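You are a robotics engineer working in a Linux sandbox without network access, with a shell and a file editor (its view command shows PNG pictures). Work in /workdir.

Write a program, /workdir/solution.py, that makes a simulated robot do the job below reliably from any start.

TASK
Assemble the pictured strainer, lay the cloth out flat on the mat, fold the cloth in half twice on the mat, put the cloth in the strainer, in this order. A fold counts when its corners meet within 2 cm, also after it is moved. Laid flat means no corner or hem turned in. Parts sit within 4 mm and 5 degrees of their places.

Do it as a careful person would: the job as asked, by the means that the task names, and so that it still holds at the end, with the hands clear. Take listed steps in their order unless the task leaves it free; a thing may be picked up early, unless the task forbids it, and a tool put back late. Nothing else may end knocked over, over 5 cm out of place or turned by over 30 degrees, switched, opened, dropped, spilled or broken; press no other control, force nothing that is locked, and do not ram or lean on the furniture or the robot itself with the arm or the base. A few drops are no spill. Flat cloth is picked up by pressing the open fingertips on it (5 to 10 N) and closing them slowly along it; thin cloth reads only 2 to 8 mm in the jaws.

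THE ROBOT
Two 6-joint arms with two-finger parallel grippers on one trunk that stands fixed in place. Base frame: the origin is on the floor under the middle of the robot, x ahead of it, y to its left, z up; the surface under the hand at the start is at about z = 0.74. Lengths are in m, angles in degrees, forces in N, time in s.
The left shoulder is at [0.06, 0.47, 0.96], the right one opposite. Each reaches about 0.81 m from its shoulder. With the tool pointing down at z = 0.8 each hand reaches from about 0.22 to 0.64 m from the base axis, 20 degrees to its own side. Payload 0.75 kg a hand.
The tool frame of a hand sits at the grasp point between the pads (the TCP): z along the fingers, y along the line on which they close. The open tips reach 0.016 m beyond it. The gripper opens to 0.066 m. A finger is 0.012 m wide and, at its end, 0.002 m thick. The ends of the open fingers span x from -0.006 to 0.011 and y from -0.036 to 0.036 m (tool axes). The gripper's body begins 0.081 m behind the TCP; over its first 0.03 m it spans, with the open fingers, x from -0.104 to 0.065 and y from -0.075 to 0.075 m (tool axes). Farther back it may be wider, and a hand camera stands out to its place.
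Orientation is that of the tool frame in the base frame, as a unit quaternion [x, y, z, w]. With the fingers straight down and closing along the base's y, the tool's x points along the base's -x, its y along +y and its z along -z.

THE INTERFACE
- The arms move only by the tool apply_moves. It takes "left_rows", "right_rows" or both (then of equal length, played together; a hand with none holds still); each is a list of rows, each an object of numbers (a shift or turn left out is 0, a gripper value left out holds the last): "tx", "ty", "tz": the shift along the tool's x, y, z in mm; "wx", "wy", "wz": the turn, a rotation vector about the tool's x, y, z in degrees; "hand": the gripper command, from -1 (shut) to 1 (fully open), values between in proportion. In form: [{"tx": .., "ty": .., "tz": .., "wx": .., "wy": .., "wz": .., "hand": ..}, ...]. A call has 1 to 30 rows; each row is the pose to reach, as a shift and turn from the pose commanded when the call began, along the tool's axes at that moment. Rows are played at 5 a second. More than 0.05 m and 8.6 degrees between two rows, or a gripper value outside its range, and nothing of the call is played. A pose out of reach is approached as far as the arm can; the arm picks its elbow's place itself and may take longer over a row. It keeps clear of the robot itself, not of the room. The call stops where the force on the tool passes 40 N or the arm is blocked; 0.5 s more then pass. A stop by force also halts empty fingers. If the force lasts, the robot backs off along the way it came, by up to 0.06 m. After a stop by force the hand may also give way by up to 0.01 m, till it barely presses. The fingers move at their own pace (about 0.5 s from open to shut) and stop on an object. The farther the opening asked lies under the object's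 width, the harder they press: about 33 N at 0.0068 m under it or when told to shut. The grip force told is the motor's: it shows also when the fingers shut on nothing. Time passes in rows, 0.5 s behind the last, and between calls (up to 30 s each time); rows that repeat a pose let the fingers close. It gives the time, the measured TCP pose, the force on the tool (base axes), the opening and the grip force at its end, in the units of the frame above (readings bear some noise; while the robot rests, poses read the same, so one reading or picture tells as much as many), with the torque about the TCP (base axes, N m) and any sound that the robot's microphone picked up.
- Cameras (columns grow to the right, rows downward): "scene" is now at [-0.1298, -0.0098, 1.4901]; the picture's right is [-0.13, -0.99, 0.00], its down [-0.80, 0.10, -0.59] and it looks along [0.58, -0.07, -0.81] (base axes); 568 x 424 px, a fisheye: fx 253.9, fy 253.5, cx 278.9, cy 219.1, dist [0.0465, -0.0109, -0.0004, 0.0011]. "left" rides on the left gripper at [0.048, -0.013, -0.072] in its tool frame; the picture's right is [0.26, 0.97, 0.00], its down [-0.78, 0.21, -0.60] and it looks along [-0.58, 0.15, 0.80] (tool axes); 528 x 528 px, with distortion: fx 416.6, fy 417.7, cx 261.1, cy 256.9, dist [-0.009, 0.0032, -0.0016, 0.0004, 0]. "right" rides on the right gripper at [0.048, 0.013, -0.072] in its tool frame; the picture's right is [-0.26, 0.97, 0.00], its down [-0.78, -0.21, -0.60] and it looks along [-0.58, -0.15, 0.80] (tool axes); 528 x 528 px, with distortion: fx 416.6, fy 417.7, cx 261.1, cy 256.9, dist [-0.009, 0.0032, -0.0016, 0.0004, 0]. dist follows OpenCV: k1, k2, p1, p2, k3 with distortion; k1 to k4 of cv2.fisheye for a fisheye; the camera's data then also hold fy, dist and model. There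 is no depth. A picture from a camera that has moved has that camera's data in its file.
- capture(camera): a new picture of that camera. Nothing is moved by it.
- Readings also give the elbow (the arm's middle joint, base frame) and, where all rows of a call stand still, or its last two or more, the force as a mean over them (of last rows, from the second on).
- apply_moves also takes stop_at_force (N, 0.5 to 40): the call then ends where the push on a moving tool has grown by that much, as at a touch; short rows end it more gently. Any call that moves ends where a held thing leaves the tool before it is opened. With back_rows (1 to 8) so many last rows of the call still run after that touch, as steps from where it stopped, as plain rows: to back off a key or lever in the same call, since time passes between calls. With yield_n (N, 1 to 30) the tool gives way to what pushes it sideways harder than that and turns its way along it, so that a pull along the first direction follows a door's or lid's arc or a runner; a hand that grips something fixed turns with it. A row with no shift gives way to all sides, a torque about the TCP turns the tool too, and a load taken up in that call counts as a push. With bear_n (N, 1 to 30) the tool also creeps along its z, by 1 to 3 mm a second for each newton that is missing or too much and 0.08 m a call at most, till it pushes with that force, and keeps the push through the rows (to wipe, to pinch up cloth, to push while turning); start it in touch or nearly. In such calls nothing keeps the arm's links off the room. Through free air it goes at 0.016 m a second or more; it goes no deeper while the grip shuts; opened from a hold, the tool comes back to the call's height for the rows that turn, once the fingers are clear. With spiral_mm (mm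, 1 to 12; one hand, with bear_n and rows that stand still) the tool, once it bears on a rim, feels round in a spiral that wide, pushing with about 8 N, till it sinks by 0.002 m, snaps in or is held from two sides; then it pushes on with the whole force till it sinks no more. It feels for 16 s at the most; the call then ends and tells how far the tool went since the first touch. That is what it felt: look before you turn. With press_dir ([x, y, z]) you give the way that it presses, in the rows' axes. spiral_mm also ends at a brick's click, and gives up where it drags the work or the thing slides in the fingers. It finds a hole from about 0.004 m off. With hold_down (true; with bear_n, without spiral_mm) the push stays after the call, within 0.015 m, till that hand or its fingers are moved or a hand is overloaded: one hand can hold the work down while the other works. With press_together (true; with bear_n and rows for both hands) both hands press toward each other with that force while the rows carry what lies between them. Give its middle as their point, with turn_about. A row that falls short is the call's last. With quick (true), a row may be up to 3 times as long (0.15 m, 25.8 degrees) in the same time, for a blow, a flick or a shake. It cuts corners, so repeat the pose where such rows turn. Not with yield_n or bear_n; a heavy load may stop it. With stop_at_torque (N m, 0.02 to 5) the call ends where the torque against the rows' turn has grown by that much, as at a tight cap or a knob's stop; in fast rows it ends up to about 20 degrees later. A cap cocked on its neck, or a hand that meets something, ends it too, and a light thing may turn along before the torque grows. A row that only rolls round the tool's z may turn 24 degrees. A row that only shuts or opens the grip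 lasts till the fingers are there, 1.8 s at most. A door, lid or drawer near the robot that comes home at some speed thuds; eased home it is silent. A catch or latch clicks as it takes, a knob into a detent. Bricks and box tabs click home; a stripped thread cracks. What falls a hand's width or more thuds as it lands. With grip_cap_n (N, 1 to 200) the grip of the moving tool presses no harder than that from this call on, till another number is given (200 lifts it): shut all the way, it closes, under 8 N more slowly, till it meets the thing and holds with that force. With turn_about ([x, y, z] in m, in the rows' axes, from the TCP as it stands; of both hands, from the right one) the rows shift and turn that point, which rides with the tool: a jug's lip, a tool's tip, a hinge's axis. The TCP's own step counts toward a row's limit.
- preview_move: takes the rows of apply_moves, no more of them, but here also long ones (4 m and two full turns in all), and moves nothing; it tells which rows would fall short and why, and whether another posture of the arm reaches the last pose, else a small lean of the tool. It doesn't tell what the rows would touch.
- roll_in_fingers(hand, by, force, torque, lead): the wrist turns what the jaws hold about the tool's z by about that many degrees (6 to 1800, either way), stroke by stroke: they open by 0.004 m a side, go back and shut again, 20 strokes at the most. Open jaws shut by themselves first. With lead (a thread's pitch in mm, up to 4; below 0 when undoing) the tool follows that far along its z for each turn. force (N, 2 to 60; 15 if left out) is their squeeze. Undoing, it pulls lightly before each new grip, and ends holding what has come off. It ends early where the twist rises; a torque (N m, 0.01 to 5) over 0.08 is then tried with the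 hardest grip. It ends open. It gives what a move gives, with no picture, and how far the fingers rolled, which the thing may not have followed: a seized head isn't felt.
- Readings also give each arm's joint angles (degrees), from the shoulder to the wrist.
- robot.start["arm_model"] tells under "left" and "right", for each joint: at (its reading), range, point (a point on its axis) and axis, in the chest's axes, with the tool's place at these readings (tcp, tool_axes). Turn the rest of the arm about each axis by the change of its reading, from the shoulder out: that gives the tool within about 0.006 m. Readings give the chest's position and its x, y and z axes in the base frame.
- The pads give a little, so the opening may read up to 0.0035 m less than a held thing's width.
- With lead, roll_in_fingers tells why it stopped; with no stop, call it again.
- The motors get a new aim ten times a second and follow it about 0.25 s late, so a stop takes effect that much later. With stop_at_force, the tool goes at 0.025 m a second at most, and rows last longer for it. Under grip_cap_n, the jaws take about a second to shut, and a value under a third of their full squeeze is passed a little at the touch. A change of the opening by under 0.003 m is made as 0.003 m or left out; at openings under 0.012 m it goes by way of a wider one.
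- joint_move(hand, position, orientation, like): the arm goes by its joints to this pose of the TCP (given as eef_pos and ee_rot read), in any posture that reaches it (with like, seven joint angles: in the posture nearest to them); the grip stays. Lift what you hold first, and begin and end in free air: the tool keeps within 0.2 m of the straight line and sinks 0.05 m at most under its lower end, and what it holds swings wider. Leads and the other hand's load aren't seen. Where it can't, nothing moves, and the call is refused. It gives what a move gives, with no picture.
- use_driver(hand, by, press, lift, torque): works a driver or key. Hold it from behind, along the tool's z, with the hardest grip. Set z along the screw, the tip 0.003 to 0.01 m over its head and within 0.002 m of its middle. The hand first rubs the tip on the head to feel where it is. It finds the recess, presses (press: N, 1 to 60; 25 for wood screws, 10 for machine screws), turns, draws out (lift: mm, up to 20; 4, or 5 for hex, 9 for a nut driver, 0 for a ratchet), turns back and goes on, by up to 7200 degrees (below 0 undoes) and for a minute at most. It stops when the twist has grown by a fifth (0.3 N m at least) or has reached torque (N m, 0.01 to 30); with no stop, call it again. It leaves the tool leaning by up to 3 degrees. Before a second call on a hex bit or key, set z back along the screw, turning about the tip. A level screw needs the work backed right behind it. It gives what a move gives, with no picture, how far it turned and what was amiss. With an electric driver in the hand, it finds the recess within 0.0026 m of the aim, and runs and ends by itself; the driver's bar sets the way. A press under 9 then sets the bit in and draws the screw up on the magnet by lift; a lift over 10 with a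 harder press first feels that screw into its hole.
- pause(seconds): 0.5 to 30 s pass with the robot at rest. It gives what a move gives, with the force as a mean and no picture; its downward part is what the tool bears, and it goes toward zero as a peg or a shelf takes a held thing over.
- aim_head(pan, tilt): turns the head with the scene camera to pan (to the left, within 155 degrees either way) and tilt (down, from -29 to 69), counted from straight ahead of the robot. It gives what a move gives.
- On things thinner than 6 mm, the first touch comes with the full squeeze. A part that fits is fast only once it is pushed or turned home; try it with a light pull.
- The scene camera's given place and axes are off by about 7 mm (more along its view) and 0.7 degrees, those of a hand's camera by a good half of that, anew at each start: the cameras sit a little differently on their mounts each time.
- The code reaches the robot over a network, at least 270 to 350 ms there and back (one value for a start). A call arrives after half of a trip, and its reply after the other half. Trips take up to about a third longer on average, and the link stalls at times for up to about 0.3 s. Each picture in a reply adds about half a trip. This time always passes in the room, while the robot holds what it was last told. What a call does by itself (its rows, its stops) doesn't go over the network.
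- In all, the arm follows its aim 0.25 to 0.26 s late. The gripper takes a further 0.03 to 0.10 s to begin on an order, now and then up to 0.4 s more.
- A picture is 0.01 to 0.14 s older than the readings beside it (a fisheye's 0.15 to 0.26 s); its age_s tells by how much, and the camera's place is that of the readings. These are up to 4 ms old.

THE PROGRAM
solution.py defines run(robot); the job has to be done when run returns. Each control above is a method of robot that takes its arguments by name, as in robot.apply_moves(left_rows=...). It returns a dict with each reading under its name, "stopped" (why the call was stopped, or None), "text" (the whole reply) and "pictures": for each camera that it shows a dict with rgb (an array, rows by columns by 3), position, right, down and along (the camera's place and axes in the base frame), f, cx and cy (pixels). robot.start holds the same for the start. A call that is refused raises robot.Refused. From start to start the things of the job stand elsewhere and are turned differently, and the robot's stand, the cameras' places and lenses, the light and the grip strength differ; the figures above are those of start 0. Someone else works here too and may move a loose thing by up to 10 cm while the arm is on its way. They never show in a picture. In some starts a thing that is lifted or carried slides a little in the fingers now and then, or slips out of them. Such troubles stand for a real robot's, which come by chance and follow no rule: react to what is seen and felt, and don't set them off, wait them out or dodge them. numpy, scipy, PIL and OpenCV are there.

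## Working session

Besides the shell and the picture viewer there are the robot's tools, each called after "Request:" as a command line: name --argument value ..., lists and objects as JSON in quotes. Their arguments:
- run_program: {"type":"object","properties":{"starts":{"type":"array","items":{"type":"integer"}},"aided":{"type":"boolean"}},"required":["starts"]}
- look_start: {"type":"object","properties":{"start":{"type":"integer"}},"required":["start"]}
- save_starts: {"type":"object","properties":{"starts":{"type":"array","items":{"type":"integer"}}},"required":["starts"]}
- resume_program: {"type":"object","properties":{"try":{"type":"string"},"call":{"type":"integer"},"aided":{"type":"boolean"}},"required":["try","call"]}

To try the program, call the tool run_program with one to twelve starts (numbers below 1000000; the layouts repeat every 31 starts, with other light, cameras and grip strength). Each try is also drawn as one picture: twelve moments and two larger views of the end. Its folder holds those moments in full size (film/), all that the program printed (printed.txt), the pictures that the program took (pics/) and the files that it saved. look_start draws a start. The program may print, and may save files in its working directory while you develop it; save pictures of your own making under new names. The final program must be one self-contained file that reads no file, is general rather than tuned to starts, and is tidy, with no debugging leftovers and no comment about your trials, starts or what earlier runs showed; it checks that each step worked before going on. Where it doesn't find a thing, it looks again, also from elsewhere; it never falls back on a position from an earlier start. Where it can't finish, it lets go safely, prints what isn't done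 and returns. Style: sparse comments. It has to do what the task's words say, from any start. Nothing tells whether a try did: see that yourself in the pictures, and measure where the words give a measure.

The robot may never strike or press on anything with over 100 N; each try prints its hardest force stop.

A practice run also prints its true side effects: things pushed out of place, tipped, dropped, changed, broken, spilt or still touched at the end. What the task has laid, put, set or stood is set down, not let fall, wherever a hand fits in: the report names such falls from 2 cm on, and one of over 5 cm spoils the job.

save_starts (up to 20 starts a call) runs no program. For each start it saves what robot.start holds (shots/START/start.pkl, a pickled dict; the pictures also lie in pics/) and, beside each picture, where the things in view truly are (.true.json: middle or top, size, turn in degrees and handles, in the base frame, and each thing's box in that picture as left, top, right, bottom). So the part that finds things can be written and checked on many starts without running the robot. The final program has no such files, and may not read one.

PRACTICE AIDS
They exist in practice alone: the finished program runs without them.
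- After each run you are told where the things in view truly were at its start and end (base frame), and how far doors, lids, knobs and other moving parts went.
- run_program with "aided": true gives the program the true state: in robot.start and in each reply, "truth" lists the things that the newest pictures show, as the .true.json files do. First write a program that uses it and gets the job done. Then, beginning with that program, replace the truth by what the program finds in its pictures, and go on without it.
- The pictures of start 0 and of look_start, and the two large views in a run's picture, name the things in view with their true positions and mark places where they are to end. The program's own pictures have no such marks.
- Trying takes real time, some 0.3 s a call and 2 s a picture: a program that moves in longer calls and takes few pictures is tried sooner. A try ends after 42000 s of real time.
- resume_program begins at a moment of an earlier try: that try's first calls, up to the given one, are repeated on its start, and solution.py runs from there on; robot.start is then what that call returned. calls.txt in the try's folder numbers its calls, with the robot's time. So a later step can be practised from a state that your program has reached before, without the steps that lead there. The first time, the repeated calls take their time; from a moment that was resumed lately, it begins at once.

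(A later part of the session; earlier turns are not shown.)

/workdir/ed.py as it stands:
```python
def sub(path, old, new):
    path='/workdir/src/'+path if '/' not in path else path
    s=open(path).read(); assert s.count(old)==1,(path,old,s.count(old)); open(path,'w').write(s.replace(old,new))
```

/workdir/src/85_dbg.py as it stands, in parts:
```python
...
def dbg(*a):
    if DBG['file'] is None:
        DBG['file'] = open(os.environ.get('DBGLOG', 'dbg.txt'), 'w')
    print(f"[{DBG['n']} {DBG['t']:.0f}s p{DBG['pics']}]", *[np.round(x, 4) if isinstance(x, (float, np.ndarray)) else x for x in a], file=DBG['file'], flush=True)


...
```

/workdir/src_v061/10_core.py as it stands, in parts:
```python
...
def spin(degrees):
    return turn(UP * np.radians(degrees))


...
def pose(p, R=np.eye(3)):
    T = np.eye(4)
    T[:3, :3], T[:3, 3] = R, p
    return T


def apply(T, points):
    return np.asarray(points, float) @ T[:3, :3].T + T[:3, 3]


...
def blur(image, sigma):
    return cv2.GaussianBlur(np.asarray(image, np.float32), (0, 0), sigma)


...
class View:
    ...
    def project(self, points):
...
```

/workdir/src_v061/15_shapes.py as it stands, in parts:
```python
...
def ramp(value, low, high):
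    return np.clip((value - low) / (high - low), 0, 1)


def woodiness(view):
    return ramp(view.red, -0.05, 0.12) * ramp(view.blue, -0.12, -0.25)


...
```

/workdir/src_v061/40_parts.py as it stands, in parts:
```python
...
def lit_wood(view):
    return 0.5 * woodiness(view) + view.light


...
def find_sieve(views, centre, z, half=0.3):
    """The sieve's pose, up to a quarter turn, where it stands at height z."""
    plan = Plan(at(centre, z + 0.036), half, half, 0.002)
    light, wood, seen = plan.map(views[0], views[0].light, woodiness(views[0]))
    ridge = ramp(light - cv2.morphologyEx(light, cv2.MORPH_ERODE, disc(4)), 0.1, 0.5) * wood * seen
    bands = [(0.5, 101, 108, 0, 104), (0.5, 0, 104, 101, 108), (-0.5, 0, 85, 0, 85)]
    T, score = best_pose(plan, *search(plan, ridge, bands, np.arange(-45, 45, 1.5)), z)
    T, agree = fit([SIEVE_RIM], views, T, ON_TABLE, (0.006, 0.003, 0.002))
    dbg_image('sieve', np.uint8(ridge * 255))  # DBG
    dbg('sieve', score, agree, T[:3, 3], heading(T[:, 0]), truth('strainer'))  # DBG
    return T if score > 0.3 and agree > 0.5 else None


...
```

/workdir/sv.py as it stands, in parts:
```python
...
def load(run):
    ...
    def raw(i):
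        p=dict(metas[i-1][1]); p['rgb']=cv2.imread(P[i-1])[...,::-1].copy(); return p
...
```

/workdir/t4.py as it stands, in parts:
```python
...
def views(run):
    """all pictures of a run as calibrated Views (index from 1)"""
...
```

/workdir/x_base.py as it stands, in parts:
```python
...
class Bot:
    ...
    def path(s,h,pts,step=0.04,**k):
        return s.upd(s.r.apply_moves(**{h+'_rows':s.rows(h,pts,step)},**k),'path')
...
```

View /workdir/v/a.png

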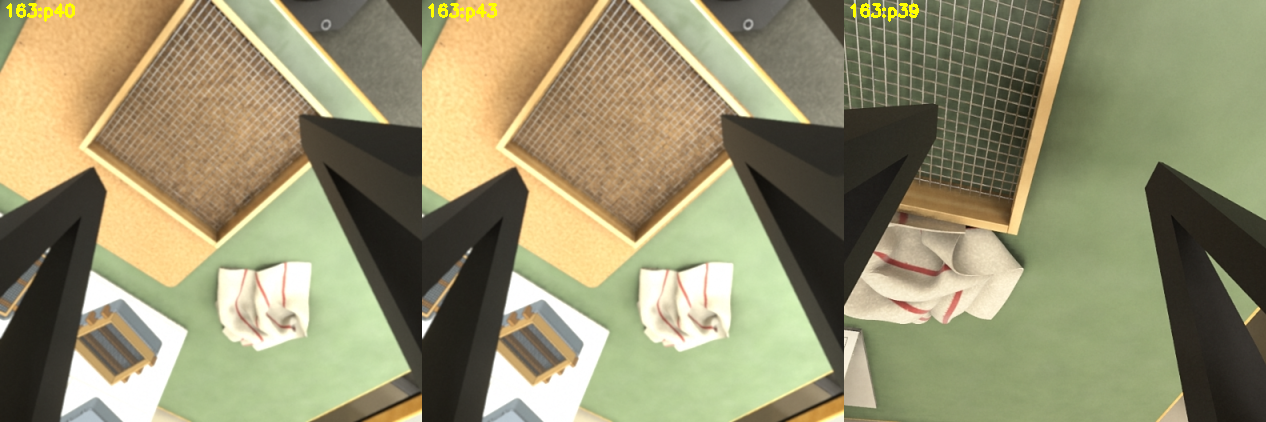

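```bash
cd /workdir && sed -n 1,60p src/40_parts.py; sed -n '/^class View/,/^class Plan/p' src/10_core.py; cat sv.py | head -70
```

```text
# ---------------------------------------------------------------- the parts of the strainer

def mirrored(*boxes):
    """The boxes and their mirror images in y."""
    return list(boxes) + [[(a[0], -b[1], a[2]), (b[0], -a[1], b[2])] for a, b in boxes]


def frame(outer, inner, low, high):
    return mirrored([(-outer, inner, low), (outer, outer, high)]) + [
        [(inner, -outer, low), (outer, outer, high)], [(-outer, -outer, low), (-inner, outer, high)]]


def off_notches(p):
    return (np.abs(p[:, :2]).min(1) < 100) & ((np.abs(p[:, 0]) > 100) | (np.abs(wrap(p[:, 0], 75)) > 13))


def lit_blue(view):
    return blueness(view) + view.light


def lit_wood(view):
    return 0.5 * woodiness(view) + view.light


# Each part's origin is in the middle of its underside. Rails and notches run along y.
DISH = Shape(frame(120, 113, 0, 50), blueness)
DISH_RIM = Shape([[(-120, -120, 47.5), (120, 120, 48)], [(-118, -118, 48), (118, 118, 50)]], lit_blue, off_notches)
RAIL = Shape([[(-8, -136, 8), (8, 136, 24)]] + mirrored([(-8, 122, 0), (8, 136, 8)], [(-8, 110, 24), (8, 136, 34)]), woodiness)
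SIEVE = Shape(frame(108, 101, 0, 36), woodiness, lambda p: (np.abs(p[:, :2]).max(1) > 107) & ((p[:, 2] > 1) | off_notches(p)))
SIEVE_RIM = Shape(frame(108, 101, 35.5, 36), lit_wood, lambda p: (p[:, 2] > 35.9) & (np.abs(p[:, :2]).max(1) < 102))
RAIL_SEATS = [pose([x, 0, 0.034]) for x in (-0.075, 0, 0.075)]
SIEVE_SEAT = pose([0, 0, 0.051])
MESH_HEIGHT = 0.011
BAR = np.array([0, 0, 0.016])
LEANING = np.r_[0.01, 0.01, 0.002, np.radians([1, 8, 3])]
ASKEW = np.r_[0.01, 0.01, 0.01, np.radians([8, 8, 4])]


def dish_in(views, centre, half_x, half_y):
    plan = Plan(at(centre, TABLE + 0.04), half_x, half_y, 0.004)
    image = cv2.morphologyEx(hull(plan, views, blueness), cv2.MORPH_CLOSE, disc(5))
    bands = [(1, 0, 116, 0, 116), (-0.4, 128, 148, 0, 116), (-0.4, 0, 116, 128, 148)]
    return best_pose(plan, *search(plan, image, bands, range(-42, 45, 3)))


def find_dish(rig, rails):
    """The dish's pose, and a picture from above it. The rails are those seated on it."""
    for tilt in (45, 52):
        rig.take(rig.robot.aim_head(pan=0, tilt=tilt))
        T, score = dish_in([rig.look()], [0.48, -0.2], 0.26, 0.5)
        if score > 0.3:
            views = rig.look_at(rig.right, at(T[:3, 3], 0.79), 0, -18, 0.37, -0.2)
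            guesses = [shifted(T, [dx, 0, 0]) for dx in ((0, -0.03, 0.03, -0.06, 0.06) if rails else (0,))]
            T, agree = max((fit([DISH_RIM], views, S, ON_TABLE, (0.02, 0.01, 0.004, 0.002), [(RAIL, S @ seat) for seat in rails])
                            for S in guesses), key=lambda found: found[1])
            dbg('dish', score, agree, T[:3, 3], heading(T[:, 0]), truth('stoneware dish'))  # DBG
            if agree > 0.4:
                return T, views
class View:
    """One picture with its lens, its pose T and colour features."""

    def __init__(self, picture, balance, hidden=None):
        self.raw = np.asarray(picture['rgb'])[..., :3]
        axes = np.array([picture['right'], picture['down'], picture['along']]).T
        self.given = self.T = pose(picture['position'], orthonormal(axes))
        self.f = np.array([picture['f'], picture.get('fy', picture['f'])])
        self.c = np.array([picture['cx'], picture['cy']])
        self.dist = np.array(picture['dist'], float)
        self.fisheye = picture['model'] == 'fisheye'
        self.hidden = np.zeros(self.raw.shape[:2], bool) if hidden is None else hidden
        self.develop(balance)

    def develop(self, balance):
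        self.rgb = self.raw.astype(np.float32) * np.float32(balance)
        logs = np.log(blur(self.rgb, 0.5 if self.fisheye else 0.8) + 4)
        self.red = logs[..., 0] - logs[..., 1]
        self.blue = logs[..., 2] - logs[..., 1]
        self.light = logs[..., 1]
        self.dark = self.raw.max(2) < 55

    @property
    def eye(self):
        return self.T[:3, 3]

    def project(self, points):
        X = (np.asarray(points, float) - self.eye) @ self.T[:3, :3]
        d = self.dist
        if self.fisheye:
            r = np.hypot(X[..., 0], X[..., 1]) + 1e-12
            t = np.arctan2(r, X[..., 2])
            gain = t * np.polyval([d[3], d[2], d[1], d[0], 1], t * t) / r
            return X[..., :2] * gain[..., None] * self.f + self.c
        z = np.maximum(X[..., 2], 1e-3)
        x, y = X[..., 0] / z, X[..., 1] / z
        r2 = np.minimum(x * x + y * y, 2)
        k = np.polyval([d[4], d[1], d[0], 1], r2)
        u = x * k + 2 * d[2] * x * y + d[3] * (r2 + 2 * x * x)
        v = y * k + 2 * d[3] * x * y + d[2] * (r2 + 2 * y * y)
        return np.stack([u, v], -1) * self.f + self.c

    def own_rays(self, pixels):
        K = np.array([[self.f[0], 0, self.c[0]], [0, self.f[1], self.c[1]], [0, 0, 1]])
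        undistort = cv2.fisheye.undistortPoints if self.fisheye else cv2.undistortPoints
        flat = undistort(np.asarray(pixels, float).reshape(-1, 1, 2), K, self.dist).reshape(-1, 2)
        return np.c_[flat, np.ones(len(flat))]

    def land(self, own_rays, z):
        rays = own_rays @ self.T[:3, :3].T
        return self.eye + rays * ((z - self.eye[2]) / rays[:, 2])[:, None]

    @staticmethod
    def sample(image, pixels, outside=0.0):
        return map_coordinates(np.asarray(image, np.float32), [pixels[..., 1], pixels[..., 0]], order=1, cval=outside)


class Plan:
"""Offline access to the Sights of a run: sights(run) -> list of (pic index, views, centre, true corners)"""
import replay,pickle,numpy as np,cv2,sys,os
from pv import pics
m=replay.module()
def load(run):
    start,calls,notes=pickle.load(open(f'/workdir/runs/{run}/log.pkl','rb'))
    P=pics(run); metas=[(c,p) for call in calls if not isinstance(call[2],str) for c,p in call[2]['pictures'].items()]
    N={k['index']:k for t,n,k in notes if t=='view'}
    def raw(i):
        p=dict(metas[i-1][1]); p['rgb']=cv2.imread(P[i-1])[...,::-1].copy(); return p
    cache=f'/workdir/runs/{run}/cal.pkl'
    for t,n,k in notes:
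        if t=='cal': pickle.dump((k['mat'],k['cams'],k['true_mat']),open(cache,'wb'))
    if not os.path.exists(cache):
        dbg=m.dbg; m.dbg=lambda *a:None; m.DBG['pics']=0
        rec=m.Recorder(replay.Fake('/workdir/runs/'+run)); rig=m.Rig(rec); mat=m.calibrate(rig); m.dbg=dbg
        pickle.dump((mat,{a.name:(a.balance,a.fingers) for a in rig.arms}|{'scene':(rig.scene_balance,None)},np.array(m.truth('mat')[0]['top']) if m.truth('mat') else None),open(cache,'wb'))
    mat,cams,true_mat=pickle.load(open(cache,'rb'))
    def get(i):
        v=m.View(raw(i),*cams[metas[i-1][0]]); v.T=N[i]['T']; v.index=i; v.name=metas[i-1][0]; return v
    out=[]
    for t,n,k in notes:
        if t=='sight':
            c=m.apply(mat,np.array(k['cloth'][0]['own_corners'])-true_mat) if k['cloth'] else None
            out.append((k['views'][-1] if k['views'] else 0,k['views'],k['centre'],c))
    return mat,get,out
def mosaic(views,plan):
    best=np.zeros(plan.shape); im=np.zeros(plan.shape+(3,),np.float32)
    for v in views:
        rgb,dark,seen=plan.map(v,v.rgb,v.dark); q=seen*(dark<0.5)*(v.eye[2]-plan.z)/m.norm(plan.points-v.eye)**2
        if not best.any(): q=q*10
        im[q>best]=rgb[q>best]; best=np.maximum(best,q)
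    return np.ascontiguousarray(np.uint8(np.clip(im,0,255))[...,::-1])
def draw(views,centre,c,label,half=0.22,extra=None):
    plan=m.Plan(m.at(centre,m.MAT_TOP),half,half,0.001); im=mosaic(views,plan)
    pt=lambda p:tuple(int(x) for x in np.round(plan.cell(p))[::-1])
    if extra: extra(im,pt)
    im=np.ascontiguousarray(im[::-1,::-1]); pt2=lambda p:tuple(plan.shape[0]-1-x for x in pt(p))
    if c is not None:
        for k,p in enumerate(c): cv2.circle(im,pt2(p),3,(255,0,0),-1); cv2.putText(im,str(k),tuple(np.add(pt2(p),4)),0,0.5,(255,0,0),2)
    cv2.putText(im,label,(4,20),0,0.7,(0,0,255),2); return im
if __name__=='__main__':
    from mont import mont
    ims=[]
    for spec in sys.argv[3:]:
        run,idx=spec.split(':'); mat,get,S=load(run)
        for k in (range(len(S)) if idx=='*' else map(int,idx.split(','))):
            if k<len(S):
                i,vs,centre,c=S[k]; ims.append(draw([get(j) for j in vs],centre if c is None else (c.max(0)+c.min(0))/2,c,f'{run[4:].replace("start","s")} #{k} p{i}'))
    mont(ims,'/workdir/v/a.png',int(sys.argv[1]),float(sys.argv[2]))
```

```bash
cd /workdir && cat runs/0[45]*_start*/dbg.txt runs/06*_start*/dbg.txt | grep -E "\] sieve [0-9]" | awk '{print $5, $6, $7, $8,$9,$10}' | sed 's/\[/ /; s/\]/ /' | awk '{printf "%.2f %.2f %.3f %.3f %.3f\n", $1,$2,$3,$4,$5}' | sort -k2 -n | head -50 | paste - - ; cat runs/0[45]*_start*/dbg.txt runs/06*_start*/dbg.txt | grep -cE "\] sieve [0-9]"; cat runs/0[45]*_start*/dbg.txt runs/06*_start*/dbg.txt | grep -E "\] sieve again" | awk '{printf "%.2f\n", $6}' | sort -n | head -20 | tr '\n' ' '
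```

```text
0.25 0.00 0.346 0.009 0.744	0.25 0.00 0.347 0.011 0.744
0.26 0.00 0.346 0.011 0.744	0.26 0.00 0.347 0.013 0.744
0.26 0.00 0.351 0.020 0.744	0.26 0.00 0.355 -0.039 0.744
0.26 0.00 0.356 0.015 0.744	0.29 0.00 0.372 0.279 0.744
0.31 0.34 0.386 0.002 0.744	0.37 0.36 0.371 0.278 0.740
0.34 0.38 0.370 0.287 0.740	0.29 0.40 0.353 0.484 0.740
0.37 0.40 0.387 0.000 0.744	0.34 0.41 0.385 0.001 0.744
0.33 0.42 0.385 0.003 0.744	0.36 0.42 0.386 0.005 0.744
0.37 0.42 0.386 0.004 0.744	0.35 0.44 0.385 0.002 0.744
0.37 0.45 0.386 0.002 0.744	0.37 0.47 0.353 0.484 0.740
0.37 0.47 0.385 0.004 0.744	0.41 0.48 0.387 0.002 0.744
0.75 0.56 0.405 -0.375 0.791	0.75 0.58 0.405 -0.375 0.791
0.65 0.59 0.397 -0.376 0.791	0.78 0.62 0.398 -0.225 0.791
0.85 0.62 0.397 -0.372 0.791	0.55 0.63 0.384 0.280 0.740
0.84 0.63 0.399 -0.225 0.791	0.88 0.63 0.405 -0.373 0.791
0.89 0.63 0.405 -0.373 0.791	0.46 0.65 0.380 0.258 0.740
0.85 0.65 0.399 -0.372 0.791	0.87 0.65 0.399 -0.373 0.791
0.85 0.66 0.406 -0.323 0.791	0.87 0.66 0.406 -0.323 0.791
0.64 0.67 0.386 0.004 0.744	0.77 0.68 0.401 -0.272 0.791
0.87 0.68 0.406 -0.323 0.791	0.89 0.68 0.405 -0.373 0.791
0.82 0.69 0.399 -0.275 0.791	0.83 0.69 0.402 -0.272 0.791
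0.86 0.69 0.393 -0.377 0.791	0.86 0.69 0.394 -0.378 0.791
0.86 0.69 0.405 -0.373 0.791	0.87 0.69 0.394 -0.377 0.791
0.83 0.70 0.397 -0.378 0.791	0.88 0.70 0.408 -0.373 0.791
0.80 0.71 0.404 -0.375 0.791	0.82 0.71 0.398 -0.225 0.791
284
0.09 0.10 0.20 0.42 0.45 0.55 0.64 0.78 0.82 0.82 0.82 0.83 0.83 0.89 0.90 0.90 0.90 0.91 0.91 0.91 
```

```bash
cd /workdir && cat > an76.py <<'EOF'
import sv,sys,numpy as np,cv2
m=sv.m
run='062_start163'
mat,get,S=sv.load(run)
print(mat[:3,3])
import pickle
print({k:v[0] for k,v in pickle.load(open(f'runs/{run}/cal.pkl','rb'))[1].items()})
ims=[]
for i in (40,41):
    v=get(i)
    T=m.pose([0.3855,0.0037,0.744],m.spin(-0.87))
    for y in (0.1045,0.095,0.085,-0.1045,-0.095,-0.085,-0.13):
        p=v.project(m.apply(T,[[0.03,y,0.036]]))[0].round().astype(int)
        if 0<=p[1]<528 and 0<=p[0]<528: print(i,y,v.raw[p[1],p[0]],v.red[p[1],p[0]].round(2),v.blue[p[1],p[0]].round(2),v.light[p[1],p[0]].round(2),m.woodiness(v)[p[1],p[0]].round(2))
    ims.append(np.hstack([v.raw[...,::-1],np.uint8(np.dstack([m.woodiness(v)]*3)*255),np.uint8(np.dstack([np.clip((m.lit_wood(v)-4.5)/1.6,0,1)]*3)*255)]))
cv2.imwrite('v/a.png',np.vstack(ims))
EOF
python3 an76.py
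```

```text
[ 0.4524 -0.0464  0.744 ]
{'left': array([0.9744, 1.    , 1.0061]), 'right': array([1.0095, 1.    , 0.9743]), 'scene': array([0.9843, 1.    , 1.0162])}
40 0.1045 [255 255 200] 0.01 -0.27 5.56 0.35
40 0.095 [144 104  58] 0.33 -0.57 4.68 1.0
40 0.085 [104  84  61] 0.22 -0.32 4.47 1.0
40 -0.1045 [255 211 137] 0.2 -0.44 5.37 1.0
40 -0.095 [117  92  64] 0.23 -0.36 4.59 1.0
40 -0.085 [143 121  93] 0.17 -0.27 4.84 1.0
40 -0.13 [194 150  95] 0.26 -0.46 5.04 1.0
41 0.1045 [247 214 148] 0.11 -0.35 5.39 0.97
41 0.095 [93 69 45] 0.24 -0.35 4.39 1.0
41 0.085 [153 129 103] 0.17 -0.24 4.78 0.95
41 -0.1045 [226 180 114] 0.2 -0.43 5.22 1.0
41 -0.095 [151 111  65] 0.27 -0.5 4.76 1.0
41 -0.085 [109  84  57] 0.19 -0.29 4.66 1.0
41 -0.13 [202 152  97] 0.25 -0.43 5.04 1.0
```

View /workdir/v/a.png

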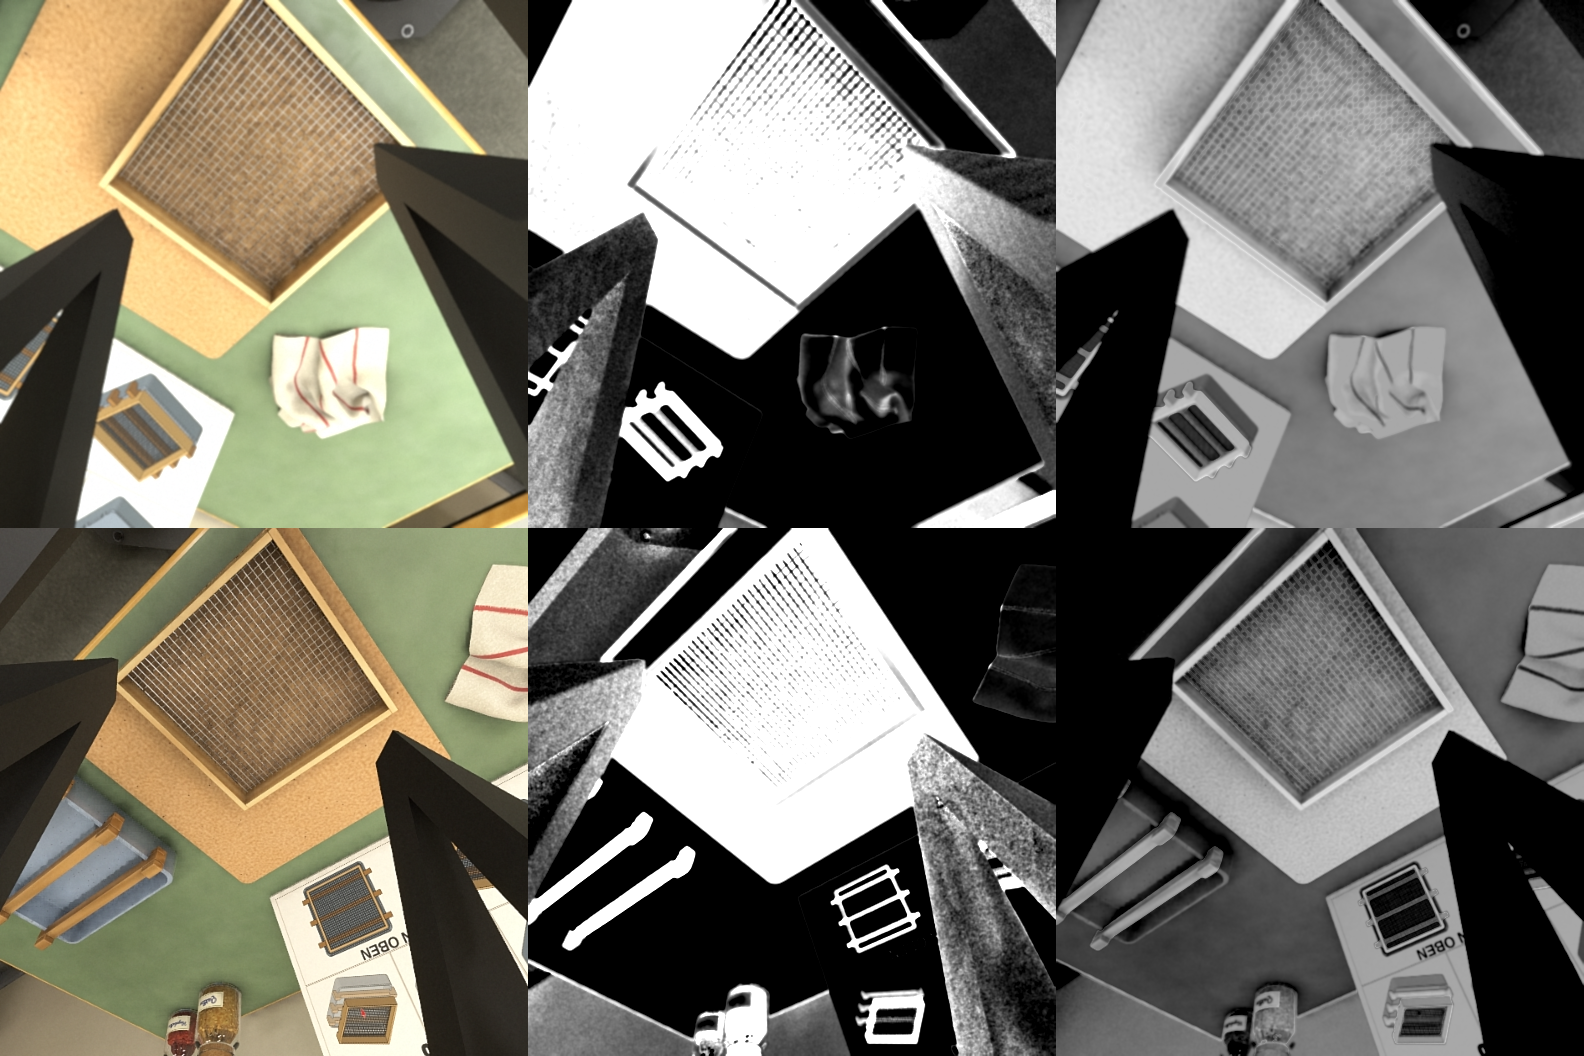

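```bash
cd /workdir && cp -r src src_v062 && grep -n "woodiness" src/*.py && cat > an77.py <<'EOF'
import sv,sys,numpy as np,cv2,re,glob,os
m=sv.m
out=[]
m.dbg=lambda *a: out.append(a)
for f in sorted(glob.glob('runs/05[6-9]_*/dbg.txt')+glob.glob('runs/06*/dbg.txt')):
    run=f.split('/')[1]
    L=[re.match(r'\[\d+ \d+s p(\d+)\] sieve ([\d.]+) ([\d.]+) \[ *([-\d.]+) +([-\d.]+) +([-\d.]+) *\]',l) for l in open(f)]
    L=[[float(x) for x in l.groups()] for l in L if l]
    L=[l for l in L if l[1]<0.7 or l[2]<0.66][:3]
    if not L or not os.path.exists(f'runs/{run}/log.pkl'): continue
    try: mat,get,S=sv.load(run)
    except Exception as e: print(run,e); continue
    for l in L:
        try: v=get(int(l[0]))
        except Exception as e: continue
        m.find_sieve([v],np.array(l[3:6]),l[5])
        a=out[-1]; print(run,l,'->',round(float(a[1]),2),round(a[2],2),a[3].round(4))
EOF
python3 - <<'EOF'
from ed import sub
sub('10_core.py',"""        self.dark = self.raw.max(2) < 55
""","""        self.dark = self.raw.max(2) < 55
        self.clipped = np.clip((blur(np.float32(self.raw[..., 0]), 0.8) - 240) / 12, 0, 1)
""")
sub('15_shapes.py',"    return ramp(view.red, -0.05, 0.12) * ramp(view.blue, -0.12, -0.25)","    return np.maximum(ramp(view.red, -0.05, 0.12), view.clipped) * ramp(view.blue, -0.12, -0.25)")
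sub('40_parts.py',"    return 0.5 * woodiness(view) + view.light","    return 0.5 * np.maximum(woodiness(view), view.clipped) + view.light")
sub('40_parts.py',"views[0].light, woodiness(views[0]))","views[0].light, np.maximum(woodiness(views[0]), views[0].clipped))")
EOF
python3 build.py src/90_main.py && timeout 550 python3 an77.py
```

```text
src/15_shapes.py:138:def woodiness(view):
src/30_calibration.py:6:MAT = Shape([[(-175, -175, -4), (175, 175, 0)]], woodiness, lambda p: np.abs(p[:, :2]).min(1) < 155, spacing=10)
src/30_calibration.py:7:MAT_OFF_SIEVE = Shape(MAT.boxes * 1000, woodiness, lambda p: (np.abs(p[:, :2]).min(1) < 155) & (p[:, 1] < 140), spacing=10)
src/30_calibration.py:19:    return best_pose(plan, *search(plan, hull(plan, [view], woodiness), bands, range(-42, 45, 3)), MAT_TOP)
src/30_calibration.py:47:        grey, wood, seen = plan.map(view, view.raw[..., 1:].mean(2), woodiness(view))
src/40_parts.py:24:    return 0.5 * woodiness(view) + view.light
src/40_parts.py:30:RAIL = Shape([[(-8, -136, 8), (8, 136, 24)]] + mirrored([(-8, 122, 0), (8, 136, 8)], [(-8, 110, 24), (8, 136, 34)]), woodiness)
src/40_parts.py:31:SIEVE = Shape(frame(108, 101, 0, 36), woodiness, lambda p: (np.abs(p[:, :2]).max(1) > 107) & ((p[:, 2] > 1) | off_notches(p)))
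src/40_parts.py:90:    image = hull(plan, views, woodiness, alike)
src/40_parts.py:139:    light, wood, seen = plan.map(views[0], views[0].light, woodiness(views[0]))
056_start31 [41.0, 0.6315226, 1.0, 0.392, 0.0017, 0.744] -> 0.69 1.0 [0.392  0.0017 0.744 ]
056_start34 [40.0, 0.6864943, 1.0, 0.4765, 0.0034, 0.744] -> 0.7 1.0 [0.4765 0.0034 0.744 ]
056_start35 [41.0, 0.65474, 1.0, 0.3868, 0.0031, 0.744] -> 0.68 1.0 [0.3868 0.0031 0.744 ]
056_start35 [79.0, 0.67517805, 1.0, 0.3941, -0.279, 0.791] -> 0.78 1.0 [ 0.3941 -0.279   0.791 ]
056_start36 [42.0, 0.66157824, 1.0, 0.3878, -0.0034, 0.744] -> 0.67 1.0 [ 0.3878 -0.0034  0.744 ]
056_start37 [40.0, 0.6225153, 1.0, 0.3913, 0.0032, 0.744] -> 0.64 1.0 [0.3913 0.0033 0.744 ]
056_start39 [45.0, 0.6486498, 1.0, 0.3851, 0.004, 0.744] -> 0.66 1.0 [0.3851 0.004  0.744 ]
056_start39 [72.0, 0.8504963, 0.6176, 0.3965, -0.3723, 0.791] -> 0.85 0.62 [ 0.3965 -0.3723  0.791 ]
056_start40 [40.0, 0.6844892, 1.0, 0.3864, -0.0006, 0.744] -> 0.7 1.0 [ 0.3864 -0.0006  0.744 ]
058_start63 [38.0, 0.69476086, 1.0, 0.3885, 0.0521, 0.744] -> 0.72 1.0 [0.3885 0.0521 0.744 ]
058_start65 [40.0, 0.25677255, 0.0, 0.3562, 0.0148, 0.744] -> 0.25 0.0 [0.3562 0.0148 0.744 ]
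058_start65 [43.0, 0.6750063, 1.0, 0.398, 0.003, 0.744] -> 0.68 1.0 [0.398 0.003 0.744]
058_start65 [68.0, 0.7475034, 0.5818, 0.405, -0.3752, 0.791] -> 0.76 0.58 [ 0.405  -0.3752  0.791 ]
058_start67 [55.0, 0.24519923, 0.0, 0.3465, 0.0089, 0.744] -> 0.24 0.0 [0.3465 0.0089 0.744 ]
058_start67 [58.0, 0.2499206, 0.0, 0.3466, 0.0109, 0.744] -> 0.25 0.0 [0.3466 0.0109 0.744 ]
058_start67 [62.0, 0.26035196, 0.0, 0.3465, 0.0109, 0.744] -> 0.26 0.0 [0.3465 0.0109 0.744 ]
058_start69 [37.0, 0.36695755, 0.3636, 0.3712, 0.2784, 0.74] -> 0.78 0.97 [0.3835 0.2798 0.74  ]
058_start69 [38.0, 0.28513816, 0.0, 0.3718, 0.2792, 0.744] -> 0.34 0.97 [0.3807 0.2801 0.744 ]
058_start69 [39.0, 0.36510772, 0.4688, 0.3531, 0.4839, 0.74] -> 0.44 1.0 [0.3844 0.2798 0.74  ]
058_start73 [45.0, 0.6895968, 1.0, 0.3783, -0.0024, 0.744] -> 0.7 1.0 [ 0.3783 -0.0024  0.744 ]
058_start75 [41.0, 0.6663085, 1.0, 0.3889, 0.0034, 0.744] -> 0.66 1.0 [0.3889 0.0034 0.744 ]
059_start100 [45.0, 0.69984484, 1.0, 0.3859, -0.0043, 0.744] -> 0.7 1.0 [ 0.3859 -0.0043  0.744 ]
059_start101 [42.0, 0.69895864, 1.0, 0.3876, 0.0024, 0.744] -> 0.7 1.0 [0.3876 0.0024 0.744 ]
059_start101 [44.0, 0.6632075, 0.7368, 0.4676, -0.0131, 0.744] -> 0.68 0.74 [ 0.4676 -0.0131  0.744 ]
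059_start101 [47.0, 0.6847142, 0.7368, 0.4668, -0.0098, 0.744] -> 0.68 0.74 [ 0.4668 -0.0098  0.744 ]
059_start103 [40.0, 0.645053, 1.0, 0.3891, 0.0014, 0.744] -> 0.65 1.0 [0.3891 0.0013 0.744 ]
059_start107 [40.0, 0.66791224, 1.0, 0.3871, 0.003, 0.744] -> 0.68 1.0 [0.3871 0.003  0.744 ]
059_start108 [45.0, 0.6588453, 1.0, 0.3889, 0.0001, 0.744] -> 0.66 1.0 [0.3889 0.0001 0.744 ]
059_start94 [38.0, 0.66497695, 1.0, 0.3883, 0.0502, 0.744] -> 0.68 1.0 [0.3883 0.0502 0.744 ]
059_start95 [41.0, 0.6821042, 1.0, 0.3892, 0.0037, 0.744] -> 0.68 1.0 [0.3892 0.0037 0.744 ]
059_start99 [50.0, 0.2619939, 0.0, 0.3515, 0.0196, 0.744] -> 0.26 0.0 [0.3515 0.0196 0.744 ]
059_start99 [53.0, 0.681228, 1.0, 0.3935, 0.002, 0.744] -> 0.69 1.0 [0.3935 0.002  0.744 ]
060_start126 [41.0, 0.69313765, 1.0, 0.3882, 0.0032, 0.744] -> 0.71 1.0 [0.3881 0.0032 0.744 ]
060_start127 [73.0, 0.68480676, 0.7353, 0.4039, -0.3762, 0.791] -> 0.82 0.74 [ 0.4039 -0.3762  0.791 ]
060_start129 [40.0, 0.68623483, 1.0, 0.3872, -0.0011, 0.744] -> 0.68 1.0 [ 0.3872 -0.0011  0.744 ]
060_start130 [40.0, 0.6912027, 1.0, 0.3949, 0.0024, 0.744] -> 0.69 1.0 [0.3949 0.0024 0.744 ]
060_start132 [40.0, 0.63482964, 1.0, 0.387, 0.0024, 0.744] -> 0.65 1.0 [0.387  0.0024 0.744 ]
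061_start155 [41.0, 0.66144264, 1.0, 0.391, 0.0029, 0.744] -> 0.67 1.0 [0.391  0.0029 0.744 ]
061_start155 [79.0, 0.8772363, 0.6269, 0.4049, -0.3729, 0.791] -> 0.89 0.63 [ 0.4049 -0.3729  0.791 ]
061_start155 [92.0, 0.8872445, 0.6324, 0.405, -0.373, 0.791] -> 0.89 0.63 [ 0.405 -0.373  0.791]
061_start156 [42.0, 0.6671685, 1.0, 0.3877, 0.0502, 0.744] -> 0.69 1.0 [0.3877 0.0502 0.744 ]
061_start156 [78.0, 0.7763491, 0.6176, 0.3983, -0.2245, 0.791] -> 0.86 0.66 [ 0.3983 -0.2245  0.791 ]
061_start156 [91.0, 0.83730966, 0.6324, 0.3986, -0.2245, 0.791] -> 0.84 0.63 [ 0.3986 -0.2245  0.791 ]
061_start157 [41.0, 0.6882877, 0.9649, 0.387, 0.0051, 0.744] -> 0.69 0.96 [0.387  0.0051 0.744 ]
061_start158 [40.0, 0.67995864, 1.0, 0.3953, 0.0046, 0.744] -> 0.68 1.0 [0.3953 0.0046 0.744 ]
061_start164 [42.0, 0.67108613, 1.0, 0.3915, -0.0003, 0.744] -> 0.69 1.0 [ 0.3915 -0.0003  0.744 ]
061_start166 [44.0, 0.6394197, 1.0, 0.3839, 0.0035, 0.744] -> 0.66 1.0 [0.3839 0.0035 0.744 ]
062_start162 [40.0, 0.6727754, 1.0, 0.3836, -0.0, 0.744] -> 0.68 1.0 [ 0.3836 -0.      0.744 ]
062_start163 [37.0, 0.4642052, 0.6471, 0.3799, 0.2575, 0.74] -> 0.75 0.81 [0.3798 0.2575 0.74  ]
062_start163 [40.0, 0.3737947, 0.4667, 0.3854, 0.0039, 0.744] -> 0.67 1.0 [0.3851 0.0039 0.744 ]
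062_start163 [43.0, 0.36663324, 0.4, 0.387, 0.0, 0.744] -> 0.68 1.0 [0.3868 0.     0.744 ]
062_start165 [53.0, 0.69204944, 1.0, 0.3863, 0.003, 0.744] -> 0.7 1.0 [0.3863 0.003  0.744 ]
062_start167 [40.0, 0.6890679, 1.0, 0.3888, -0.0002, 0.744] -> 0.69 1.0 [ 0.3888 -0.0002  0.744 ]
062_start168 [45.0, 0.6372604, 1.0, 0.3888, 0.0033, 0.744] -> 0.66 1.0 [0.3888 0.0033 0.744 ]
062_start170 [40.0, 0.25737208, 0.0, 0.3553, -0.0386, 0.744] -> 0.25 0.0 [ 0.3553 -0.0366  0.744 ]
062_start170 [43.0, 0.6803865, 1.0, 0.3949, 0.0013, 0.744] -> 0.71 1.0 [0.3949 0.0013 0.744 ]
```

```bash
cd /workdir && python3 pq.py 4 0.6 058_start65:40,43 058_start67:55,58,62 059_start99:50 062_start170:40,43; grep -E "\] sieve [0-9]" runs/058_start67/dbg.txt runs/062_start170/dbg.txt | cut -c1-190; sed -n '/def vantage/,/def park/p' src/20_arm.py
```

```text
runs/058_start67/dbg.txt:[199 350s p52] sieve 0.957632 1.0 [0.3736 0.2912 0.74  ] -4.3368 [{'name': 'strainer', 'centre': [0.372, 0.295, 0.758], 'size': [0.216, 0.216, 0.036], 'yaw': -94.0, 
runs/058_start67/dbg.txt:[217 378s p55] sieve 0.24519923 0.0 [0.3465 0.0089 0.744 ] -0.4331 [{'name': 'strainer', 'centre': [0.373, 0.297, 0.758], 'size': [0.216, 0.216, 0.036], 'yaw': -94.0
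runs/058_start67/dbg.txt:[219 381s p56] sieve 0.96627855 1.0 [0.3743 0.2929 0.74  ] -4.3955 [{'name': 'strainer', 'centre': [0.373, 0.297, 0.758], 'size': [0.216, 0.216, 0.036], 'yaw': -94.0
runs/058_start67/dbg.txt:[231 400s p58] sieve 0.2499206 0.0 [0.3466 0.0109 0.744 ] -0.3964 [{'name': 'strainer', 'centre': [0.393, 0.389, 0.758], 'size': [0.216, 0.216, 0.036], 'yaw': -94.0,
runs/058_start67/dbg.txt:[233 402s p59] sieve 0.8719782 1.0 [0.3957 0.3854 0.74  ] -3.9861 [{'name': 'strainer', 'centre': [0.393, 0.389, 0.758], 'size': [0.216, 0.216, 0.036], 'yaw': -94.0,
runs/058_start67/dbg.txt:[235 405s p60] sieve 0.9719963 1.0 [0.3955 0.3853 0.74  ] -3.9675 [{'name': 'strainer', 'centre': [0.393, 0.389, 0.758], 'size': [0.216, 0.216, 0.036], 'yaw': -94.0,
runs/058_start67/dbg.txt:[251 429s p62] sieve 0.26035196 0.0 [0.3465 0.0109 0.744 ] -0.4022 [{'name': 'strainer', 'centre': [0.39, 0.33, 0.758], 'size': [0.216, 0.216, 0.036], 'yaw': -93.0, 
runs/058_start67/dbg.txt:[253 432s p63] sieve 0.87313163 1.0 [0.3923 0.3264 0.74  ] -3.5868 [{'name': 'strainer', 'centre': [0.39, 0.33, 0.758], 'size': [0.216, 0.216, 0.036], 'yaw': -93.0, 
runs/058_start67/dbg.txt:[268 461s p65] sieve 0.7264406 1.0 [ 0.3858 -0.0038  0.744 ] -0.3429 [{'name': 'strainer', 'centre': [0.386, 0.0, 0.762], 'size': [0.216, 0.216, 0.036], 'yaw': -90.0
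runs/058_start67/dbg.txt:[501 920s p96] sieve 0.8815198 0.75 [ 0.3952 -0.3805  0.791 ] -0.4608 [{'name': 'strainer', 'centre': [0.398, -0.376, 0.809], 'size': [0.216, 0.216, 0.036], 'yaw': -
runs/058_start67/dbg.txt:[590 1098s p110] sieve 0.8827754 0.75 [ 0.3953 -0.3803  0.791 ] -0.4721 [{'name': 'strainer', 'centre': [0.398, -0.376, 0.809], 'size': [0.216, 0.216, 0.036], 'yaw':
runs/062_start170/dbg.txt:[142 227s p37] sieve 0.9538485 1.0 [0.3821 0.3593 0.74  ] 3.9259 [{'name': 'strainer', 'centre': [0.375, 0.356, 0.758], 'size': [0.216, 0.216, 0.036], 'yaw': -86.0,
runs/062_start170/dbg.txt:[161 255s p40] sieve 0.25737208 0.0 [ 0.3553 -0.0386  0.744 ] 0.0279 [{'name': 'strainer', 'centre': [0.374, 0.357, 0.758], 'size': [0.216, 0.216, 0.036], 'yaw': -8
runs/062_start170/dbg.txt:[163 258s p41] sieve 0.9381906 1.0 [0.381  0.3605 0.74  ] 4.4514 [{'name': 'strainer', 'centre': [0.374, 0.357, 0.758], 'size': [0.216, 0.216, 0.036], 'yaw': -86.0,
runs/062_start170/dbg.txt:[176 285s p43] sieve 0.6803865 1.0 [0.3949 0.0013 0.744 ] -0.0434 [{'name': 'strainer', 'centre': [0.388, -0.002, 0.762], 'size': [0.216, 0.216, 0.036], 'yaw': -90.
runs/062_start170/dbg.txt:[387 706s p70] sieve 0.85443187 0.8676 [ 0.4062 -0.3214  0.791 ] 0.0738 [{'name': 'strainer', 'centre': [0.398, -0.324, 0.809], 'size': [0.216, 0.216, 0.036], 'yaw'
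runs/062_start170/dbg.txt:[582 1093s p94] sieve 0.8616185 0.8235 [ 0.4061 -0.3213  0.791 ] 0.074 [{'name': 'strainer', 'centre': [0.398, -0.324, 0.809], 'size': [0.216, 0.216, 0.036], 'yaw':
runs/062_start170/dbg.txt:[676 1276s p107] sieve 0.8524653 0.8529 [ 0.4061 -0.3213  0.791 ] 0.0642 [{'name': 'strainer', 'centre': [0.398, -0.324, 0.809], 'size': [0.216, 0.216, 0.036], 'yaw
    def vantage(self, arm, target, yaw, lean, distance, pixel_row):
        """The reachable pose nearest to the wanted one from which the hand camera sees the target, or None."""
        for extra in (0, 4, 8, 12, 16, 20, 24, 28, 32, 36, 40, 45, 50, -8, -16, -24):
            R = arm.leaned_out(tool_down(yaw, lean), target, extra)
            T = arm.viewpoint(target, R, distance + 0.002 * max(extra, 0), pixel_row)
            if T[2, 3] > SAFE_HEIGHT and arm.reach(T, margin=4) is not None and self.way({arm: T}):
                return T

    def look_at(self, arm, target, yaw, lean, distance, pixel_row=-0.1):
        """A list with the picture from that vantage, if there is one."""
        T = self.vantage(arm, target, yaw, lean, distance, pixel_row)
        if T is None:
            return []
        self.go({arm: T})
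        return [self.look(arm)]

    def rest(self, seconds):
        self.take(self.robot.pause(seconds=seconds))

    def sync(self, arm, q):
        """Go to q by a joint move, after which the commanded pose is known."""
        arm.way, arm.bias = np.sign(q - arm.q), np.zeros(6)
        aim = arm.command(q, np.zeros(3))
        T = arm.chain(aim)[0]
        with contextlib.suppress(self.robot.Refused):
            self.take(self.robot.joint_move(hand=arm.name, position=T[:3, 3].tolist(),
                                            orientation=Rotation.from_matrix(T[:3, :3]).as_quat().tolist(),
                                            like=np.insert(np.degrees(aim), 2, 0.0).tolist()))
            arm.goal, arm.aim, arm.lost = q, aim, False

    def play(self, paths, widths=None, forces=None, **options):
        """Follow joint paths of equal length. Widths and forces may be given per arm, as one value or one per row."""
        count = len(next(iter(paths.values())))
        aims, grips = {}, {}
        for arm, path in paths.items():
            push = np.broadcast_to((forces or {}).get(arm, np.zeros(3)), (count, 3))
            aims[arm] = [arm.aim]
            for before, q, force in zip([arm.goal] + list(path), path, push):
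                arm.way = np.where(np.abs(q - before) > np.radians(0.03), np.sign(q - before), arm.way)
                aims[arm].append(arm.command(q, force))
            if (widths or {}).get(arm) is not None:
                grips[arm] = np.broadcast_to(widths[arm], count)
            arm.goal = path[-1]
        rows = []
        for i in range(count):
            steps = [difference(arm.chain(a[i + 1])[0], arm.chain(a[i])[0]) for arm, a in aims.items()]
            parts = int(max(max(norm(s[:3]) / 0.048, np.degrees(norm(s[3:])) / 8.3) for s in steps)) + 1
            rows += [(i, {arm: a[i] + (a[i + 1] - a[i]) * k / parts for arm, a in aims.items()})
                     for k in range(1, parts + 1)]
        for first in range(0, len(rows), 30):
            batch = rows[first:first + 30]
            call = {arm.name + '_rows': [self.row(arm, row[arm], grips[arm][i] if arm in grips else None)
                                         for i, row in batch] for arm in paths}
            self.take(self.robot.apply_moves(**call, **options))
            for arm in paths:
                arm.aim = batch[-1][1][arm]
            dbg_play(self, paths, forces, first + 30 >= len(rows))  # DBG
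            if self.stopped:
                for arm in paths:
                    arm.goal, arm.lost, arm.bias = arm.q, True, np.zeros(6)
                    arm.aim = arm.command(arm.q, np.zeros(3))
                return False
        return True

    @staticmethod
    def row(arm, aim, width):
        step = inverse(arm.chain(arm.aim)[0]) @ arm.chain(aim)[0]
        values = np.r_[step[:3, 3] * 1000, np.degrees(rotvec(step[:3, :3]))]
        row = dict(zip(('tx', 'ty', 'tz', 'wx', 'wy', 'wz'), values.tolist()))
        if width is not None:
            row['hand'] = float(np.clip(2 * width / FULL_OPEN - 1, -1, 1))
        return row

    @staticmethod
    def lines(routes, step, begin=None):
        """Joint paths along straight lines through each arm's poses, all arms passing them together."""
        paths = {arm: [begin[arm] if begin else arm.goal] for arm in routes}
        for leg in zip(*routes.values()):
            starts = [arm.tool(paths[arm][-1]) for arm in routes]
            moves = [difference(T, S) for T, S in zip(leg, starts)]
            count = int(max(max(norm(m[:3]) / step, np.degrees(norm(m[3:])) / 7) for m in moves)) + 1
            for arm, S, m in zip(routes, starts, moves):
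                for k in range(1, count + 1):
                    T = nudged(S, m * k / count)
                    detours = (D for d in np.arange(0, 0.08, 0.003) for D in (arm.drawn_in(T, d), shifted(T, [d / 2, 0, 0])))
                    q = next((q for q in (arm.reach(D, paths[arm][-1], margin=0) for D in detours) if q is not None), None)
                    if q is None or np.abs(q - paths[arm][-1]).max() > 1:
                        raise Failed(f'the {arm.name} arm does not reach its way')
                    paths[arm].append(q)
        return {arm: path[1:] for arm, path in paths.items()}

    def follow(self, routes, step=0.035, **options):
        for arm, route in routes.items():
            arm.bias = arm.bias * np.exp(-norm(route[-1][:3, 3] - arm.tool(arm.goal)[:3, 3]) / 0.1)
        return self.play(self.lines(routes, step), **options)

    def move(self, arm, *poses, step=0.035, width=None, force=np.zeros(3), **options):
        return self.follow({arm: poses}, step, widths={arm: width}, forces={arm: force}, **options)

    def travel(self, goals, widths=None):
        """Free moves by the joints, for hands that are above the things on the table."""
        paths = {}
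        for arm, T in goals.items():
            q = arm.reach(T, margin=0)
            if q is None:
                raise Failed(f'the {arm.name} arm does not reach its goal')
            if arm.lost:
                self.sync(arm, arm.q)
            paths[arm], arm.bias = q, np.zeros(6)
        count = 1
        for arm, q in paths.items():
            marks = [arm.tool(arm.goal + (q - arm.goal) * t) for t in np.linspace(0, 1, 9)]
            moves = np.array([difference(b, a) for a, b in zip(marks, marks[1:])])
            count = max(count, int(8 * max(norm(moves[:, :3]).max() / 0.044, np.degrees(norm(moves[:, 3:]).max()) / 7.8)) + 1)
        return self.play({arm: np.linspace(arm.goal, q, count + 1)[1:] for arm, q in paths.items()},
                         widths if isinstance(widths, dict) else dict.fromkeys(paths, widths))

    def way(self, goals):
        """Stages of free moves to the goals in which the arms keep apart, or None."""
        def apart(stages):
            joints = [{arm: arm.goal for arm in self.arms}]
            for stage in stages:
                joints.append(joints[-1] | {arm: arm.reach(T, margin=0) for arm, T in stage.items()})
            return all(q is not None for qs in joints for q in qs.values()) and all(
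                arm_gap({arm: a[arm] + (b[arm] - a[arm]) * t for arm in a}) > least
                for a, b in zip(joints, joints[1:]) for t in np.linspace(0.1, 1, 12))

        least = min(0.008, arm_gap({arm: arm.goal for arm in self.arms}))
        free = [arm for arm in self.arms if arm not in self.holding]
        back = {arm: shifted(arm.tool(arm.goal), [0, 0.09 * arm.side, 0.01]) for arm in free}
        short = {arm: shifted(T, [0, 0.09 * arm.side, 0.01]) for arm, T in goals.items()}
        parked = {arm: self.parked(arm) for arm in free}
        ways = [[goals], [short, goals], [back, goals], [back, short, goals], [parked, goals], [back, parked, goals],
                [parked, short, goals]]
        return next(filter(apart, ways), None)

    def go(self, goals, widths=FULL_OPEN):
        """Free moves at a safe height; a free arm makes room."""
        for _ in range(3):
            for arm in self.arms:
                if arm not in self.holding and tips(arm.tool())[2] < SAFE_HEIGHT - 0.025:
                    self.rise(arm, SAFE_HEIGHT - tips(arm.tool(arm.goal))[2])
            way = self.way(goals)
            dbg('NO WAY') if not way else None  # DBG
            if way and all(self.travel(stage, widths) for stage in way):
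                return
            for arm in set(self.arms) - set(self.holding):
                with contextlib.suppress(Failed):
                    self.move(arm, shifted(arm.tool(arm.goal), [0, 0.05 * arm.side, 0]))
        raise Failed('the hands are in each other\'s way')

    def settle(self, arms, tolerance=0.001, turn_tolerance=0.5, tries=4):
        """Correct what sag and friction have left between the arms and their goals."""
        for _ in range(tries):
            off = [arm for arm in arms if not self.arrived(arm, tolerance, turn_tolerance)]
            if not off:
                return True
            for arm in off:
                error = arm.goal - arm.q
                error[np.abs(error) < np.radians([0.05, 0.05, 0.05, 0.12, 0.08, 0.25])] = 0
                arm.way = np.where(error * arm.way > 0, arm.way, np.where(error == 0, arm.way, np.sign(error) * 0.9))
                arm.bias = arm.bias + 0.7 * np.clip(error, -0.04, 0.04)
            self.play({arm: [arm.goal] for arm in off})
        return all(self.arrived(arm, tolerance, turn_tolerance) for arm in arms)

    @staticmethod
    def arrived(arm, tolerance, turn_tolerance):
        error = difference(arm.tool(arm.goal), arm.tool())
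        return norm(error[:3]) < tolerance and np.degrees(norm(error[3:])) < turn_tolerance

    def grip(self, arms, width, force=np.zeros(3), **options):
        return self.play({arm: [arm.goal] for arm in arms}, {arm: width for arm in arms},
                         {arm: force for arm in arms}, **options)

    @staticmethod
    def parked(arm):
```

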